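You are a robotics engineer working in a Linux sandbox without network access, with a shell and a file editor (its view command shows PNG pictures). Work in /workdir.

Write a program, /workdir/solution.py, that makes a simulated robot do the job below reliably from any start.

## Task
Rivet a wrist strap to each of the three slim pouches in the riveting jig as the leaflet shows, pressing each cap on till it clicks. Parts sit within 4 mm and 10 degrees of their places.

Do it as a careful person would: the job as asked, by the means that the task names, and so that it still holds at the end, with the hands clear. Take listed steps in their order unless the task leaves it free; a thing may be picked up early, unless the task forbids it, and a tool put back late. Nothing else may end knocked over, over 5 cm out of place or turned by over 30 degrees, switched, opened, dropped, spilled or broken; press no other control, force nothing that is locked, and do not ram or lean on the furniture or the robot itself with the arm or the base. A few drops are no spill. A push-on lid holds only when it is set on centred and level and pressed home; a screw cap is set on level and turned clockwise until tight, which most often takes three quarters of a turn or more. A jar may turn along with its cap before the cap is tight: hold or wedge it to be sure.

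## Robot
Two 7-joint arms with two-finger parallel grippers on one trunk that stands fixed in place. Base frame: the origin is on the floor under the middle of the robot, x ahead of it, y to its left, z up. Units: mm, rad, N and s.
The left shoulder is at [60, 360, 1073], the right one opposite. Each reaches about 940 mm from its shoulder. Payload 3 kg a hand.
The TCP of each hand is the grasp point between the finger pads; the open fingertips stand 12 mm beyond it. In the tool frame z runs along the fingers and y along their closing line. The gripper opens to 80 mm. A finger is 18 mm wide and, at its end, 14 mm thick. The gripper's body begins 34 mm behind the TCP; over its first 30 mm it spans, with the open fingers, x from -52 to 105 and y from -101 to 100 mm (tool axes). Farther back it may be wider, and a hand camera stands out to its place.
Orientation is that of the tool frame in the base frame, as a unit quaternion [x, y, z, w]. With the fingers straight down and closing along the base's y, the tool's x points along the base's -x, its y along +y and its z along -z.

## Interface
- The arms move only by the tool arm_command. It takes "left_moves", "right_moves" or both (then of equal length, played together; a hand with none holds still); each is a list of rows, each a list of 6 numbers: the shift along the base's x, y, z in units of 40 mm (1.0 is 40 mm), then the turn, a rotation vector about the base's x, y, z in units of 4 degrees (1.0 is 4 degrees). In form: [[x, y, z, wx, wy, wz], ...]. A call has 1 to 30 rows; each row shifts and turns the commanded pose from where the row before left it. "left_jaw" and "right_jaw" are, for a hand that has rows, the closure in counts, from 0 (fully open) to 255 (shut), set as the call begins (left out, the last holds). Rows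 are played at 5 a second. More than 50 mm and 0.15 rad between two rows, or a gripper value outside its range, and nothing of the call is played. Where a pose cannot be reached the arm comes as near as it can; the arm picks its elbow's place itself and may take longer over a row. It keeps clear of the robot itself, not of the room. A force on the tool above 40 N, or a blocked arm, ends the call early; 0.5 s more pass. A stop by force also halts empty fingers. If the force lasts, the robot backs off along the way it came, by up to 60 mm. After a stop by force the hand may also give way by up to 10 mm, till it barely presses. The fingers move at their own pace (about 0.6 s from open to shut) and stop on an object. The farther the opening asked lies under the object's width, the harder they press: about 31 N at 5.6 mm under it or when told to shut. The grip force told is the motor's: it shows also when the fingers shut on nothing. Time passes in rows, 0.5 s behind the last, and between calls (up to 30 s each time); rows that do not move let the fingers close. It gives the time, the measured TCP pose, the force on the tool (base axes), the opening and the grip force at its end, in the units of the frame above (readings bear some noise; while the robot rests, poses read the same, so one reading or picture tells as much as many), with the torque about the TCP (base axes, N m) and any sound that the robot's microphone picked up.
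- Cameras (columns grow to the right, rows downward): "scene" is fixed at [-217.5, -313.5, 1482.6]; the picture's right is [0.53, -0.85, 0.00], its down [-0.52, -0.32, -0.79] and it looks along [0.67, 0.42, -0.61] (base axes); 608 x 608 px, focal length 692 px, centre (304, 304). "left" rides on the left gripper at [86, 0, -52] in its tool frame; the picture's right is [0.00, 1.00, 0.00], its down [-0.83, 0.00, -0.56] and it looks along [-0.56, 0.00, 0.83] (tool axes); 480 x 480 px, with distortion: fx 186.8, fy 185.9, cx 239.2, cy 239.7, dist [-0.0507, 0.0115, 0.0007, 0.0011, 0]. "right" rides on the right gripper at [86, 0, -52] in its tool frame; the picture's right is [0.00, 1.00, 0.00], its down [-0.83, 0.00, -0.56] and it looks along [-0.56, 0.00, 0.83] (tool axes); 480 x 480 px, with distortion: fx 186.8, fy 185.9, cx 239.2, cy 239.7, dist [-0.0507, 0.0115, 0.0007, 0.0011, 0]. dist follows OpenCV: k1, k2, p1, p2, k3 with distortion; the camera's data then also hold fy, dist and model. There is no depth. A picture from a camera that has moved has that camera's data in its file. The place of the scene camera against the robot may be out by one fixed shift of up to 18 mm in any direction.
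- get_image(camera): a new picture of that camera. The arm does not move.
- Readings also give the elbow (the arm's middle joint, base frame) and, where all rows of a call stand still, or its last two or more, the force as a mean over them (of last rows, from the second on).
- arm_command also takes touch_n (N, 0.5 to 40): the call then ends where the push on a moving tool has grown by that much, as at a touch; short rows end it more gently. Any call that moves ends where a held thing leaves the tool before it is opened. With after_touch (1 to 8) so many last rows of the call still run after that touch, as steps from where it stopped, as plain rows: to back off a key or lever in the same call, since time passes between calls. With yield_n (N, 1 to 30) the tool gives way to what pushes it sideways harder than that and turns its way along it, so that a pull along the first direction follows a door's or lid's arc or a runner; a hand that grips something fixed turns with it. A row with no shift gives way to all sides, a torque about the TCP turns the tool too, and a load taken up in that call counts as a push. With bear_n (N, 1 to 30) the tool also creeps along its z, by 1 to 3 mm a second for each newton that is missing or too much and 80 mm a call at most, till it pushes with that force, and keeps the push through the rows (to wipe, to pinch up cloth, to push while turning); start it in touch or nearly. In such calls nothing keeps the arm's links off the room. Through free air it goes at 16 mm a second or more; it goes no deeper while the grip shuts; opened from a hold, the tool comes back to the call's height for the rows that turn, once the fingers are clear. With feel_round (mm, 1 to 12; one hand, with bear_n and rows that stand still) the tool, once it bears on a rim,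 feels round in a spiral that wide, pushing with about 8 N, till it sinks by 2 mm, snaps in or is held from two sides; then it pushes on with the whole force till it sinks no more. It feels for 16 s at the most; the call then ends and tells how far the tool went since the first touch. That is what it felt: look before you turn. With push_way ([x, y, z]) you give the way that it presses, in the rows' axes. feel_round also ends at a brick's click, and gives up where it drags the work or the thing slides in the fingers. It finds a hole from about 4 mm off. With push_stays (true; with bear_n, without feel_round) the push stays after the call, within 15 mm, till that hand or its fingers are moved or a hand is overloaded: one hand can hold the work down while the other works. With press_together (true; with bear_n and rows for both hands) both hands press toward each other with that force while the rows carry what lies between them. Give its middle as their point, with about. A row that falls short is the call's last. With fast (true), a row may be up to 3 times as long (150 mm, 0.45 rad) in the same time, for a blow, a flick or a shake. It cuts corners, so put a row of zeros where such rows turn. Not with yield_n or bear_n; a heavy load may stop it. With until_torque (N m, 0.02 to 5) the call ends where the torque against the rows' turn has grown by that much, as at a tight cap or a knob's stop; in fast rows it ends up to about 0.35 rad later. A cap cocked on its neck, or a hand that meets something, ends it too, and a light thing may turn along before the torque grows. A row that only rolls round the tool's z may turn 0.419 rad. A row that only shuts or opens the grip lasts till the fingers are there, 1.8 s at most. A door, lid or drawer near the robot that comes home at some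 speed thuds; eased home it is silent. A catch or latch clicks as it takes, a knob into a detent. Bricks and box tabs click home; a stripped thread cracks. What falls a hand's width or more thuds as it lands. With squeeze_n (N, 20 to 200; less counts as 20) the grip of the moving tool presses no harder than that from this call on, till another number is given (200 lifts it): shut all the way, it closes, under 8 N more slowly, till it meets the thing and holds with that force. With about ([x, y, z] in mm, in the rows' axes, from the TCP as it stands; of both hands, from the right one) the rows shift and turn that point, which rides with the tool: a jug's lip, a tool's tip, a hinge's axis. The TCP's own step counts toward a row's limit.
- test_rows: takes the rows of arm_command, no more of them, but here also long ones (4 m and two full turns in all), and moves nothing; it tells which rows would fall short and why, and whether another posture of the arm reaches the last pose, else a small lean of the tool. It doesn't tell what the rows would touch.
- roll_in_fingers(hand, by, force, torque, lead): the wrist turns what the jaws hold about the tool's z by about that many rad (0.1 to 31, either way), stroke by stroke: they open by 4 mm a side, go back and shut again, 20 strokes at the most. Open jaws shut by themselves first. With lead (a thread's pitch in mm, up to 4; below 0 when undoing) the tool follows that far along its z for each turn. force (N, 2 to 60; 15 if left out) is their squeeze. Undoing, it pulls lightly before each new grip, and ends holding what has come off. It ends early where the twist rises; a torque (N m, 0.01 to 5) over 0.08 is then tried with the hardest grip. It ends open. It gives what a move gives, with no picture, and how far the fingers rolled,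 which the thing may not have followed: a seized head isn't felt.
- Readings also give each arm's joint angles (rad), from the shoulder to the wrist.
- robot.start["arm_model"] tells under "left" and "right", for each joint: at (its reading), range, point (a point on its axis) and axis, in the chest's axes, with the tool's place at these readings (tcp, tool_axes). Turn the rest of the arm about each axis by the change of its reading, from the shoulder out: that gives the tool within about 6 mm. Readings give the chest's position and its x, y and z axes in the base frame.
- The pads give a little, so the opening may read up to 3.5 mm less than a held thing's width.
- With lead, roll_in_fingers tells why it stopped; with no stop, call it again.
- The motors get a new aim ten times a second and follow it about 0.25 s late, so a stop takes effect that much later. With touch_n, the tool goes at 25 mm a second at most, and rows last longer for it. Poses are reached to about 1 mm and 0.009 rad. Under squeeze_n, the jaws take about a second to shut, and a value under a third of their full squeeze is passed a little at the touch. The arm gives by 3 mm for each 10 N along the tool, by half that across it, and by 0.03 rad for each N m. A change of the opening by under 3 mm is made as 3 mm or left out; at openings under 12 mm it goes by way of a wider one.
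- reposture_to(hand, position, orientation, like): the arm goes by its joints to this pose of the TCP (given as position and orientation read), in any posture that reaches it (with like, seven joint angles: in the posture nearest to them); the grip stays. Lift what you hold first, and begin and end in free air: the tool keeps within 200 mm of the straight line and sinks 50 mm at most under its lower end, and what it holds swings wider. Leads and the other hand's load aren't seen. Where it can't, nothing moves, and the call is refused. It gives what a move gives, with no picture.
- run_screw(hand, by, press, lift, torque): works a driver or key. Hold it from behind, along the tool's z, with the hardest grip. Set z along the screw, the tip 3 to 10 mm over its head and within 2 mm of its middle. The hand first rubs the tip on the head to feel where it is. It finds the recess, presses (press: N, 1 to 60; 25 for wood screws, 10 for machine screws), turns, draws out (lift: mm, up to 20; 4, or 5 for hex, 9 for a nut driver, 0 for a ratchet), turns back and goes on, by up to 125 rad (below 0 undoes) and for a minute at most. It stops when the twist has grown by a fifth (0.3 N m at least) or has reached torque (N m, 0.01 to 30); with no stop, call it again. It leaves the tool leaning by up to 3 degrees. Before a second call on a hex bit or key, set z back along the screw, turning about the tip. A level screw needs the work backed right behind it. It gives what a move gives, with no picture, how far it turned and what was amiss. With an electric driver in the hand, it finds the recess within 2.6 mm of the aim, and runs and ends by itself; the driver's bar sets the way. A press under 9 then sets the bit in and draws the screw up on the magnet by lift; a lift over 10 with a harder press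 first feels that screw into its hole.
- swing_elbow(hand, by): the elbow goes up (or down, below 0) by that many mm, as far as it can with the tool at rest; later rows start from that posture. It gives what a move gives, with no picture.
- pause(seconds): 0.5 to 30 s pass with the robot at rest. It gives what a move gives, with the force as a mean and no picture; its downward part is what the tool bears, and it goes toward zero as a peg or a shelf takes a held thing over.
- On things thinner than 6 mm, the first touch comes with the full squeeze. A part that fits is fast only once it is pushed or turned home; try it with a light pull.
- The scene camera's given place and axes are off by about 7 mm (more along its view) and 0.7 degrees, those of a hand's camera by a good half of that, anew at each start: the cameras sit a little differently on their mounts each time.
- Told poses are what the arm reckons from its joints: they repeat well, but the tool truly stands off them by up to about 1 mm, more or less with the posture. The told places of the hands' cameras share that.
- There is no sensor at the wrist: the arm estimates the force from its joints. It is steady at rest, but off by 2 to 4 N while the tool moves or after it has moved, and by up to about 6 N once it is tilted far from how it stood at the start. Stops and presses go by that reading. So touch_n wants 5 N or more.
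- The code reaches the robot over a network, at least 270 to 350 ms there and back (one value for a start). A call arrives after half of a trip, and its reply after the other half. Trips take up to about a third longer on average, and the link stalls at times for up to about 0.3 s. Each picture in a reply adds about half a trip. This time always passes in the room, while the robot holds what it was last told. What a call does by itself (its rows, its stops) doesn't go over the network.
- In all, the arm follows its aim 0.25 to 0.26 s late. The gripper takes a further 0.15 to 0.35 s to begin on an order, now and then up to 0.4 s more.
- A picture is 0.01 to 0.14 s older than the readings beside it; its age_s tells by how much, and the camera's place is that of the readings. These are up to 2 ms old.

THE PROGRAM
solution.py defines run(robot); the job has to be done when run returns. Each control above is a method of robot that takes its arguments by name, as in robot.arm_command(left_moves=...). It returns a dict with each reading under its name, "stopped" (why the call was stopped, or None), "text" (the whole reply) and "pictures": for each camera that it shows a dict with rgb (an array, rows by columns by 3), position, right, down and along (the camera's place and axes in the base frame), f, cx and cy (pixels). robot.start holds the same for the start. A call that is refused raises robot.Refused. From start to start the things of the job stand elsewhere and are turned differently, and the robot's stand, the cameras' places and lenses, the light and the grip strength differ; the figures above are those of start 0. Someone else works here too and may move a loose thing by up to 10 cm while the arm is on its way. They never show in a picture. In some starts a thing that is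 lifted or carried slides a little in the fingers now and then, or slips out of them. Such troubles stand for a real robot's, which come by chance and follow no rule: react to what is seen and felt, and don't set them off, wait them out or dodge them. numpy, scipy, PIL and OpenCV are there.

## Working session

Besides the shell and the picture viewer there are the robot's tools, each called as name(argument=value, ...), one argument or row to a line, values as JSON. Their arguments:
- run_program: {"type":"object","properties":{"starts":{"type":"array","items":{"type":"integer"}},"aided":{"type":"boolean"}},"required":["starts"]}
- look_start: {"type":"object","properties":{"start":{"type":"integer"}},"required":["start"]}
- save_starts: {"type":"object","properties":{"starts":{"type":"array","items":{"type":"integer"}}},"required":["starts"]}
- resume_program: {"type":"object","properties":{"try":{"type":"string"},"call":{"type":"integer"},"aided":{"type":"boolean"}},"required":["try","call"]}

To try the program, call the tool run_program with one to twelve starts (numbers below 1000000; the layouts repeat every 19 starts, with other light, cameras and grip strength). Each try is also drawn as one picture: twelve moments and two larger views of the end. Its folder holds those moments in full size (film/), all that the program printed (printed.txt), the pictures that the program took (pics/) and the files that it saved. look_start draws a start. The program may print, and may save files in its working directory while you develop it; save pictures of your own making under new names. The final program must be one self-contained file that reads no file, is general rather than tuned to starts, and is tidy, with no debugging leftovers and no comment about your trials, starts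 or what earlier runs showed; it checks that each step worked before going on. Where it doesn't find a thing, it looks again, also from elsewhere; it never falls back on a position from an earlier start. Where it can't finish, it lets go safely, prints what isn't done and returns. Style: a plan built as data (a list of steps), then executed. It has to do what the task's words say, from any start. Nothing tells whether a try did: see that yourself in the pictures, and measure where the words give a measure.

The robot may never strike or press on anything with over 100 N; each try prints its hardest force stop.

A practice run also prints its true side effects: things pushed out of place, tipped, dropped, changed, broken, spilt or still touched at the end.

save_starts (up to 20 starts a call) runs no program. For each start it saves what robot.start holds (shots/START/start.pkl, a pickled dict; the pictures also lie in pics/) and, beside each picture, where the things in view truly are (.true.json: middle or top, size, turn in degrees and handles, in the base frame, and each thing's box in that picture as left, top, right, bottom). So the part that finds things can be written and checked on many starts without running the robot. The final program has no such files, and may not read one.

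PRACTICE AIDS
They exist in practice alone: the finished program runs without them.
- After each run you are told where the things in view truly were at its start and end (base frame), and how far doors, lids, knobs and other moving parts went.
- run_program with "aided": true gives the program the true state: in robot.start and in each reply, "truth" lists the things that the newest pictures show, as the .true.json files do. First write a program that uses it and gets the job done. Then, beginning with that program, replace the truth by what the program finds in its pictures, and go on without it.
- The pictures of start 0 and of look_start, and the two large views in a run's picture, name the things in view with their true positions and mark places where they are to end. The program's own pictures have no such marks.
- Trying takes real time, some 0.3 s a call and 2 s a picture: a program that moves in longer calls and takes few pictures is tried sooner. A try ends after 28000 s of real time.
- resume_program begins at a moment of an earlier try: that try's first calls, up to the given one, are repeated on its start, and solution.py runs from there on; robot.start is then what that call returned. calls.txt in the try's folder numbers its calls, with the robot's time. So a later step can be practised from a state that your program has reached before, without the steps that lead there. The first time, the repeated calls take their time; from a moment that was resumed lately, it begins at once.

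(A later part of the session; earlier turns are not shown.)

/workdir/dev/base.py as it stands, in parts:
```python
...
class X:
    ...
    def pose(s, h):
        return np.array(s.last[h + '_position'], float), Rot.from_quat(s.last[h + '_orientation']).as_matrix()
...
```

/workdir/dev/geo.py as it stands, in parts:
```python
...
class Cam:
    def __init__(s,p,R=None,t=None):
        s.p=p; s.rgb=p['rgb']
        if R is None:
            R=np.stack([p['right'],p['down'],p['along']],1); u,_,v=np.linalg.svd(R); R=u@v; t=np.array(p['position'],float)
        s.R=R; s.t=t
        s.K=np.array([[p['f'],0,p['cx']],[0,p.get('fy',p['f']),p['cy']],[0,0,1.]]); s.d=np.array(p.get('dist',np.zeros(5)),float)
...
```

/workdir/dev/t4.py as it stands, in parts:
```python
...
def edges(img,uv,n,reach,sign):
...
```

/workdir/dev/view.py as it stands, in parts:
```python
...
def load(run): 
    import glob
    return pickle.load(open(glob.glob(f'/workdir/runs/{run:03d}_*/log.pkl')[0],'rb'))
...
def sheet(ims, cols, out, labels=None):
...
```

View /workdir/tmp/a.png

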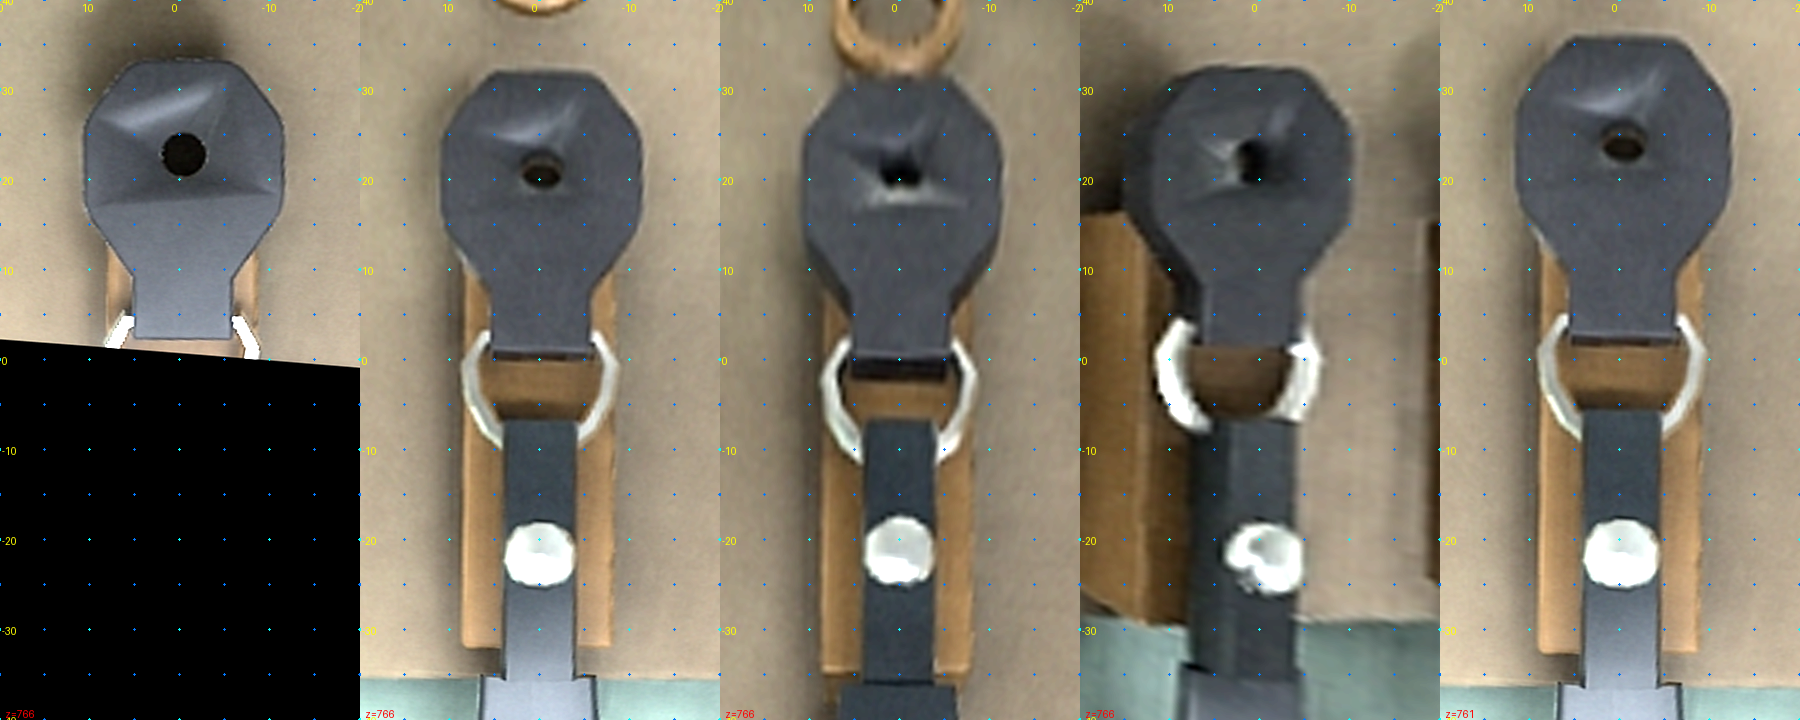

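View /workdir/tmp/b.png

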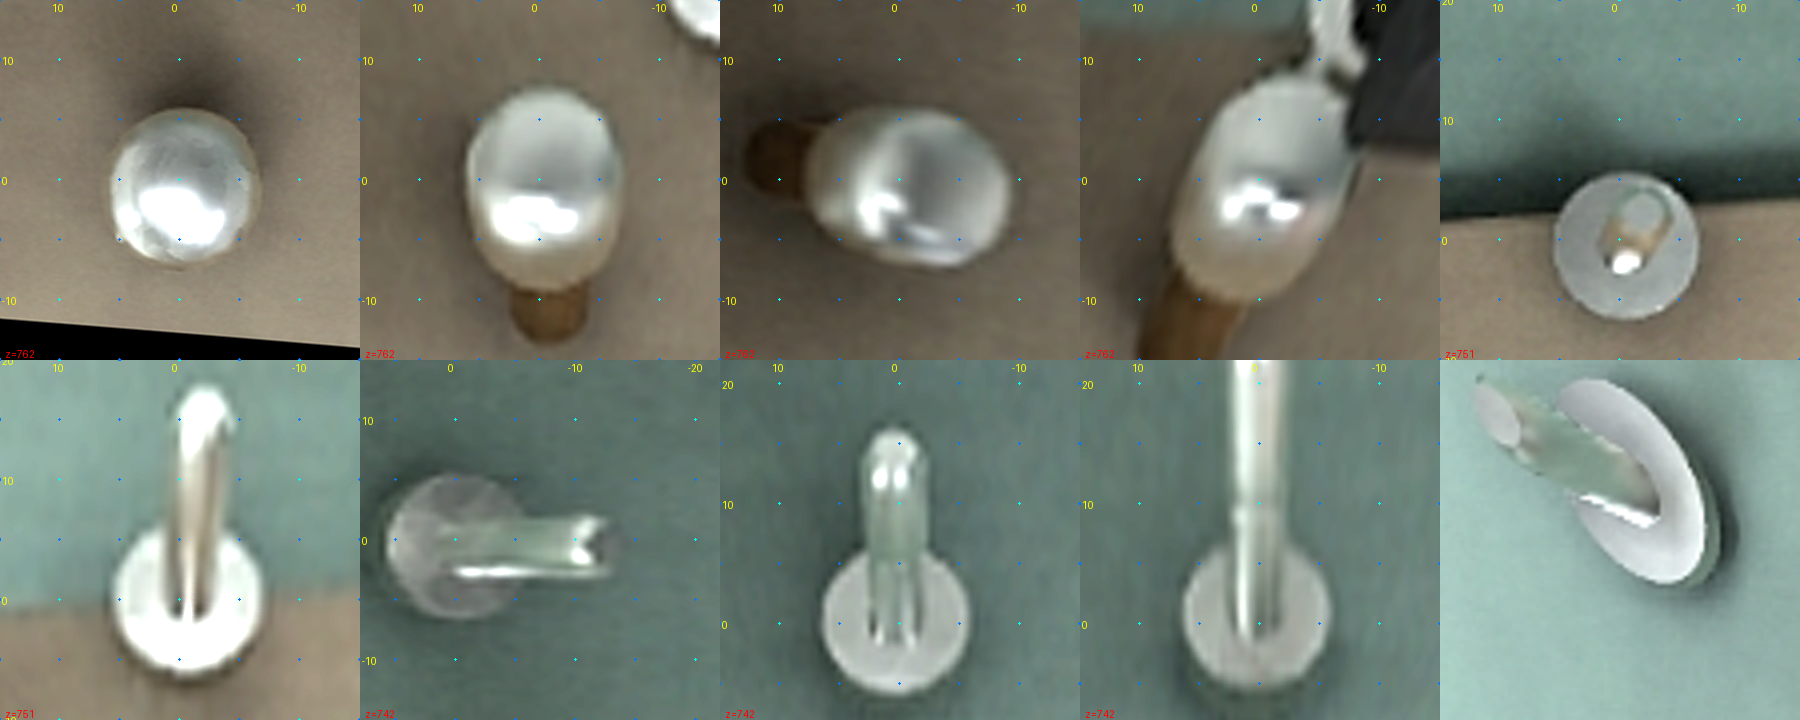

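```bash
mkdir -p /workdir/src; cd /workdir/src; cat > a_geometry.py <<'E'
"""Rivet a wrist strap to each of three pouches in the riveting jig.

The leaflet's order is kept: posts into the anvils, pouches over the posts,
strap tabs over the posts, caps pressed on. Every part is found and measured
by fitting its outline to the hand cameras' pictures. Lengths are in mm and
angles in degrees.
"""
import itertools
import math
import re
from collections import namedtuple

import cv2
import numpy as np
from scipy.spatial.transform import Rotation


# ---------------------------------------------------------------- geometry

def frame(position=(0, 0, 0), axes=None):
    result = np.eye(4)
    result[:3, 3] = position
    if axes is not None:
        result[:3, :3] = axes
    return result


def turn(*vector):
    """Rotation matrix of a rotation vector."""
    return cv2.Rodrigues(np.radians(np.array(vector, float)))[0]


def level(x, y, z, yaw=0.0):
    return frame((x, y, z), turn(0, 0, yaw))


def nudge(six):
    """Frame of a small shift and rotation vector."""
    return frame(six[:3], turn(*six[3:6]))


def inverse(f):
    return frame(-f[:3, :3].T @ f[:3, 3], f[:3, :3].T)


def apply(f, points):
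    return np.asarray(points, float) @ f[:3, :3].T + f[:3, 3]


def unit(v):
    return v / np.maximum(np.linalg.norm(v, axis=-1, keepdims=True), 1e-9)


def wrap(angle):
    return (angle + 180.0) % 360.0 - 180.0


def heading(v):
    return math.degrees(math.atan2(v[1], v[0]))


def yaw_of(f):
    return heading(f[:3, 0])


def lean_of(f):
    """Angle of the frame's z axis from the vertical."""
    return math.degrees(math.acos(np.clip(f[2, 2], -1, 1)))


def apart(a, b):
    """Horizontal distance."""
    return math.hypot(a[0] - b[0], a[1] - b[1])


def span(low, high, step):
    return np.linspace(low, high, int(round((high - low) / step)) + 1)


def corners(low, high):
    return np.array(list(itertools.product(*zip(low, high))), float)


FINGERS_DOWN = np.diag([-1.0, 1.0, -1.0])


def tool_frame(pose):
    """Frame of a pose (x, y, z, yaw, tilt). At yaw 0 the camera is on the
    robot's side of the hand; a positive tilt raises the camera."""
    return frame(pose[:3], turn(0, 0, pose[3]) @ FINGERS_DOWN @ turn(0, pose[4], 0))


E
cat > b_vision.py <<'E'
# ---------------------------------------------------------------- pictures

NOMINAL_MOUNT = frame((86.3, 0, -52.0), turn(0, -34.2, 0) @ turn(0, 0, 90))
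FINGERTIP = 12.0
FINGER_HULLS = (
    [(x, y, z) for y in (-0.3, 14.6) for x, z in ((9.3, 9.9), (4, 12.3), (-6, 12.3), (-9.3, 8), (-9.3, -6), (9.3, -6))],
    [(x, y, z) for x in (-10.5, 10.5) for y, z in ((7.5, -5), (17, -5), (14, -40), (34, -28))],
)
HAND_BODY = corners((-20, -100, -45), (20, 100, -33))


class View:
    """A hand camera's picture. `mount` is the camera's frame in the tool's."""

    def __init__(self, picture, mount, opening):
        u, _, vt = np.linalg.svd(np.stack([picture['right'], picture['down'], picture['along']], 1))
        self.tool = frame(picture['position'], u @ vt) @ inverse(NOMINAL_MOUNT)
        self.mount = mount
        self.opening = opening
        self.focal = np.array([picture['f'], picture.get('fy', picture['f'])], float)
        self.centre = np.array([picture['cx'], picture['cy']], float)
        self.dist = [float(d) for d in picture.get('dist', np.zeros(5))]
        self.rgb = np.asarray(picture['rgb'], np.float32)
        self.smooth = cv2.GaussianBlur(self.rgb, (0, 0), 0.7)
        self.hidden = self.gripper_mask()

    @property
    def camera(self):
        return self.tool @ self.mount

    def pixels(self, points):
        """Where points in the camera's frame show."""
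        depth = np.maximum(points[..., 2], 1.0)
        x, y = np.clip(points[..., 0] / depth, -3, 3), np.clip(points[..., 1] / depth, -3, 3)
        k1, k2, p1, p2, k3 = self.dist
        r = x * x + y * y
        gain = 1 + r * (k1 + r * (k2 + r * k3))
        bent = np.stack([x * gain + 2 * p1 * x * y + p2 * (r + 2 * x * x),
                         y * gain + 2 * p2 * x * y + p1 * (r + 2 * y * y)], -1)
        return bent * self.focal + self.centre

    def project(self, points):
        return self.pixels(apply(inverse(self.camera), points))

    def gripper_mask(self):
        mask = np.zeros(self.rgb.shape[:2], np.uint8)
        hulls = [(np.array(hull) + (0, self.opening / 2, 0)) * (1, side, 1)
                 for hull in FINGER_HULLS for side in (1, -1)]
        for hull in hulls:
            uv = self.pixels(apply(inverse(self.mount), hull))
            cv2.fillConvexPoly(mask, cv2.convexHull(np.round(uv * 8).astype(np.int32)), 1, shift=3)
        mask[int(self.pixels(apply(inverse(self.mount), HAND_BODY))[:, 1].min()) - 6:] = 1
        return cv2.dilate(mask, np.ones((3, 3), np.uint8))

    def shows(self, uv, past_gripper=True):
        rows, columns = self.hidden.shape
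        inside = (uv[..., 0] > 3) & (uv[..., 0] < columns - 4) & (uv[..., 1] > 3) & (uv[..., 1] < rows - 4)
        if not past_gripper:
            return inside
        u = np.clip(np.round(uv[..., 0]), 0, columns - 1).astype(int)
        v = np.clip(np.round(uv[..., 1]), 0, rows - 1).astype(int)
        return inside & (self.hidden[v, u] == 0)


def sample(image, uv, method=cv2.INTER_LINEAR):
    uv = uv.astype(np.float32)
    return cv2.remap(image, uv[..., 0], uv[..., 1], method, borderMode=cv2.BORDER_REPLICATE)


# ---------------------------------------------------------------- outlines
# An outline is an array with a row for each point on a thing's edges: the
# point, the edge's direction and the kind of step in colour. Seen from the
# camera, the thing lies to the left of the direction.

DARKER, ANY, BRIGHTER = -1, 0, 1


def line(a, b, kind, step=1.5):
    a, b = np.array(a, float), np.array(b, float)
    count = max(1, int(round(np.linalg.norm(b - a) / step)))
    points = a + (np.arange(count)[:, None] + 0.5) / count * (b - a)
    return np.c_[points, np.tile(unit(b - a), (count, 1)), np.full(count, kind)]


def polyline(points, z, kind, step=1.5):
    return np.vstack([line((*a, z), (*b, z), kind, step) for a, b in zip(points, points[1:])])


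def circle(centre, radius, kind, count=32):
    angle = (np.arange(count) + 0.5) * 2 * np.pi / count
    out = np.c_[np.cos(angle), np.sin(angle), np.zeros(count)]
    return np.c_[np.array(centre) + radius * out, -out[:, 1], out[:, 0], out[:, 2], np.full(count, kind)]


def facing(outline, eye):
    """For level edges: the cosine between the way out of the thing and the way to the eye."""
    out = np.c_[outline[:, 4], -outline[:, 3], np.zeros(len(outline))]
    return (out * unit(eye - outline[:, :3])).sum(1)


def mirrored(outline):
    return np.vstack([outline, outline * (1, -1, 1, -1, 1, -1, 1)])


def finger_outline(opening):
    one = np.vstack([
        line((9, 9.45, 7.5), (9, 9.45, -4.5), DARKER, 0.8),
        line((9, 14.3, 7.0), (9, 14.3, -4.5), BRIGHTER, 1.2),
        line((9, 2.0, 9.7), (9, 8.0, 9.7), DARKER, 0.6),
        line((7, 8.0, -6.05), (-7, 8.0, -6.05), DARKER, 1.2),
        line((-9, 7.0, -5.5), (-9, 1.2, -5.5), DARKER, 0.6),
    ])
    one[:, 1] += opening / 2
    return mirrored(one)


# ---------------------------------------------------------------- fitting

Sight = namedtuple('Sight', 'view shape place past_gripper', defaults=(True,))
Sight.__doc__ = """One thing in one picture. place(x) gives the thing's frame in the camera's
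for the unknowns x; shape(eye) gives its outline as seen from a point in its own frame."""
Fit = namedtuple('Fit', 'x support')


def trace(view, outline, placed):
    """Pixels of the outline and their outward normals, for one frame or a stack of frames."""
    axes = np.swapaxes(placed[..., :3, :3], -1, -2)
    points = outline[:, :3] @ axes + placed[..., None, :3, 3]
    uv = view.pixels(points)
    along = unit(view.pixels(points + 0.2 * outline[:, 3:6] @ axes) - uv)
    return uv, np.stack([-along[..., 1], along[..., 0]], -1)


def contrast(inside, outside, kind):
    """Strength of the step between two colours, against their brightness."""
    step = inside - outside
    light = step.mean(-1)
    tint = np.linalg.norm(step - light[..., None], axis=-1)
    return np.where(kind == ANY, np.hypot(light, 1.5 * tint), light * kind)


def find_edges(view, uv, normals, kind, reach):
    """For each point the offset along its normal to the best edge, and the edge's strength."""
    offsets = span(-reach - 0.75, reach + 0.75, 0.25)
    profile = sample(view.smooth, uv[:, None] + offsets[:, None] * normals[:, None], cv2.INTER_CUBIC)
    steps = contrast(profile[:, :-4], profile[:, 4:], kind[:, None])
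    offsets = offsets[2:-2]
    middle = steps[:, 1:-1]
    peaks = np.where((middle >= steps[:, :-2]) & (middle >= steps[:, 2:]), middle, 0)
    best = (peaks * np.exp(-0.7 * (offsets[1:-1] / reach) ** 2)).argmax(1)
    rows = np.arange(len(uv))
    a, b, c = (steps[rows, best + k] for k in range(3))
    fine = np.clip(0.5 * (a - c) / np.minimum(a - 2 * b + c, -1e-6), -1, 1)
    strength = np.maximum(peaks[rows, best], 0) / (profile.mean((1, 2)) + 20)
    return offsets[best + 1] + 0.25 * fine, strength


def fit(sights, start, spread, reaches=(4, 3, 2, 1.5, 1.5)):
    """Move the unknowns till the outlines lie on the pictures' edges. `spread` is how far each
    may be off its start. Also gives for each sight the share of its outline that met an edge."""
    start, spread = np.array(start, float), np.array(spread, float)
    x = start.copy()
    support = []
    for reach in reaches:
        found = []
        for sight in sights:
            placed = sight.place(x)
            outline = sight.shape(inverse(placed)[:3, 3])
            uv, normals = trace(sight.view, outline, placed)
            keep = sight.view.shows(uv, sight.past_gripper)
            if keep.sum() < 6:
                found.append(None)
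                continue
            outline, uv, normals = outline[keep], uv[keep], normals[keep]
            offset, strength = find_edges(sight.view, uv, normals, outline[:, 6], reach)
            found.append((outline[:, :3], uv + offset[:, None] * normals, normals, np.clip(strength / 0.05, 0, 1) ** 2))
        live = [(sight, f) for sight, f in zip(sights, found) if f]
        if not live:
            return Fit(x, [0.0] * len(sights))

        def misses(values):
            return [((s.view.pixels(apply(s.place(values), f[0])) - f[1]) * f[2]).sum(1) for s, f in live]

        miss = np.concatenate(misses(x))
        slope = np.stack([np.concatenate(misses(x + 0.02 * e)) - miss for e in np.eye(len(x))], 1) / 0.02
        trust = np.concatenate([f[3] for _, f in live])
        change = np.zeros(len(x))
        for scale in (reach / 2, reach / 3, reach / 4, reach / 4):
            weight = trust / (1 + ((miss + slope @ change) / scale) ** 2) / 0.5 ** 2
            change = -np.linalg.solve(slope.T @ (weight[:, None] * slope) + np.diag(spread ** -2),
                                      slope.T @ (weight * miss) + (x - start) / spread ** 2)
        x = x + change
        shares = iter(float(np.mean(f[3] * (np.abs(m) < 0.7))) for m, (_, f) in zip(misses(x), live))
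        support = [next(shares) if f else 0.0 for f in found]
    return Fit(x, support)


def scores(view, outline, placed, blur=1.0, past_gripper=True):
    """How well the outline lies on edges, from 0 to 1, for each of a stack of frames."""
    image = cv2.GaussianBlur(view.rgb, (0, 0), blur)
    result = []
    for first in range(0, len(placed), 2000):
        uv, normals = trace(view, outline, placed[first:first + 2000])
        inside, outside = sample(image, uv - blur * normals), sample(image, uv + blur * normals)
        step = contrast(inside, outside, outline[:, 6]) / ((inside + outside).mean(-1) / 2 + 20)
        seen = view.shows(uv, past_gripper)
        result.append((np.tanh(step / 0.12) * seen).sum(1) / np.maximum(seen.sum(1), 0.5 * len(outline)))
    return np.concatenate(result)


def shifted(base, shifts):
    """A stack of frames: `base` moved by each shift along the outer axes."""
    stack = np.tile(base, (len(shifts), 1, 1))
    stack[:, :3, 3] += shifts
    return stack


def grid(*ranges):
    return np.array(list(itertools.product(*ranges)), float)


def locate_fingers(view):
    """The camera's frame in the tool's, from the fingers in one picture."""
    outline = finger_outline(view.opening)
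    shifts = grid(span(-7, 7, 0.7), span(-7, 7, 0.7), span(-12, 12, 1.0))
    placed = shifted(inverse(NOMINAL_MOUNT), -shifts)
    shift = shifts[scores(view, outline, placed, 1.2, past_gripper=False).argmax()]
    sight = Sight(view, lambda eye: outline, lambda x: inverse(NOMINAL_MOUNT @ nudge(x)), False)
    return fit([sight], (*shift, 0, 0, 0), (3, 3, 3, 0.3, 0.3, 0.3), (2.5, 2, 1.5, 1.5))


E
cd /workdir/dev; cat > lib.py <<'E'
import glob as _g
for _f in sorted(_g.glob('/workdir/src/[a-y]_*.py')):
    exec(compile(open(_f).read(), _f, 'exec'))
import pickle
from view import *
np.set_printoptions(precision=2,suppress=True,linewidth=200)
def overlay(view, items, box=None, s=5, gain=1.5, pad=12):
    marks=[]
    for k,(outline,placed) in enumerate(items):
        uv,n=trace(view,outline,placed)
        ok=view.shows(uv)
        marks+= [(u,v,[(255,0,0),(0,255,0),(255,255,0),(0,255,255)][k%4] if o else (255,0,255)) for (u,v),o in zip(uv,ok)]
    if box is None:
        a=np.array([m[:2] for m in marks]); c=(a.min(0)+a.max(0))/2; r=int((a.max(0)-a.min(0)).max()/2+pad)
        box=(int(c[0]-r),int(c[1]-r),int(c[0]+r),int(c[1]+r))
        if s>50: s=s/(2*r)
    import view as V
    return V.grid(view.rgb,box,s,gain,0,marks)
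grid=lambda *r: np.array(list(itertools.product(*r)),float)
E
cat > t5.py <<'E'
from lib import *
import time
ims=[]
for s in range(19):
    e=pickle.load(open(f'../shots/{s}/start.pkl','rb'))
    for h in ('left','right'):
        v=View(e['pictures'][h],NOMINAL_MOUNT,80.)
        t=time.time(); f=locate_fingers(v)
        print(s,h,f.x,np.round(f.support,2),round(time.time()-t,2))
        v=View(e['pictures'][h],NOMINAL_MOUNT@nudge(f.x),80.)
        if s<3:
            v.rgb[...,2]+=60*v.hidden
            ims.append(overlay(v,[(finger_outline(80),inverse(v.mount))],(40,270,440,420),2.3))
sheet(ims,2,'a.png')
E
python3 t5.py
```

```text
0 left [  4.91   6.08 -13.61  -0.01   0.1    0.28] [0.29] 0.24
0 right [  7.25   0.03 -12.07   0.01  -0.04  -0.15] [0.28] 0.19
1 left [-7.12 -2.87 -6.93 -0.02 -0.04 -0.01] [0.24] 0.2
1 right [ -6.06   1.76 -12.78   0.03  -0.02   0.07] [0.29] 0.19
2 left [-4.44  0.24 -1.01  0.01 -0.11 -0.18] [0.33] 0.2
2 right [ 0.14  4.98  7.19  0.06 -0.01 -0.22] [0.37] 0.18
3 left [-7.25 -7.13  7.05  0.01  0.09  0.16] [0.23] 0.19
3 right [ 2.67 -1.87  5.78  0.07 -0.14 -0.38] [0.32] 0.18
4 left [-6.7  -6.33 10.96 -0.08  0.15  0.09] [0.25] 0.19
4 right [  5.36  -7.59 -10.66   0.03  -0.02   0.04] [0.27] 0.19
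5 left [ 0.04  0.41 11.97  0.04  0.11  0.08] [0.35] 0.19
5 right [ 0.64  0.93 11.43  0.03 -0.18 -0.57] [0.34] 0.19
6 left [ 5.99  5.09 11.46 -0.01  0.05  0.02] [0.2] 0.19
6 right [ 6.29 -3.3   7.03  0.03 -0.02  0.06] [0.28] 0.19
7 left [  6.54   3.69 -12.49   0.01  -0.04   0.  ] [0.32] 0.18
7 right [-1.35 -0.07  7.96  0.01 -0.   -0.13] [0.36] 0.19
8 left [ 0.83 -1.88  6.7   0.05 -0.12 -0.22] [0.34] 0.19
8 right [ 7.28 -0.02 -9.44  0.01  0.02 -0.01] [0.21] 0.19
9 left [  6.56   4.12 -12.17  -0.01   0.07   0.16] [0.29] 0.18
9 right [ -4.89   4.91 -10.44   0.03  -0.    -0.06] [0.28] 0.18
10 left [-6.82 -7.79 -8.91 -0.01 -0.02 -0.01] [0.18] 0.18
10 right [ 1.15  0.66 12.39  0.05  0.04 -0.1 ] [0.28] 0.18
11 left [-5.57  6.47 10.77  0.01 -0.02  0.  ] [0.26] 0.18
11 right [ 0.78  6.23 10.23  0.04  0.02 -0.17] [0.34] 0.18
12 left [  6.01  -5.52 -10.53   0.    -0.02   0.07] [0.27] 0.19
12 right [-4.08  7.29 11.4  -0.03  0.01  0.05] [0.22] 0.18
13 left [ -6.99   4.82 -11.99  -0.05  -0.08  -0.18] [0.39] 0.18
13 right [-3.4   5.35  2.71  0.03 -0.    0.52] [0.38] 0.18
14 left [  1.61  -0.67 -14.97   0.02   0.15   0.47] [0.34] 0.19
14 right [ 0.07  0.28 12.64 -0.   -0.1  -0.4 ] [0.38] 0.18
15 left [-6.04 -2.17  4.31 -0.08 -0.19 -0.22] [0.21] 0.18
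15 right [-5.58  3.17 10.94 -0.03 -0.03 -0.07] [0.21] 0.18
16 left [ 3.22 -4.62 -3.98  0.09 -0.07  0.03] [0.35] 0.19
16 right [  6.33  -3.04 -13.29  -0.01  -0.01  -0.04] [0.29] 0.19
17 left [ 2.42 -1.41  4.99 -0.01 -0.08 -0.07] [0.27] 0.18
17 right [-6.75 -4.42 -8.56  0.03 -0.01 -0.21] [0.27] 0.19
18 left [-4.88  6.02 11.26 -0.04  0.13  0.38] [0.22] 0.19
18 right [ 4.6  -2.54  5.47  0.01 -0.04 -0.15] [0.27] 0.18
```

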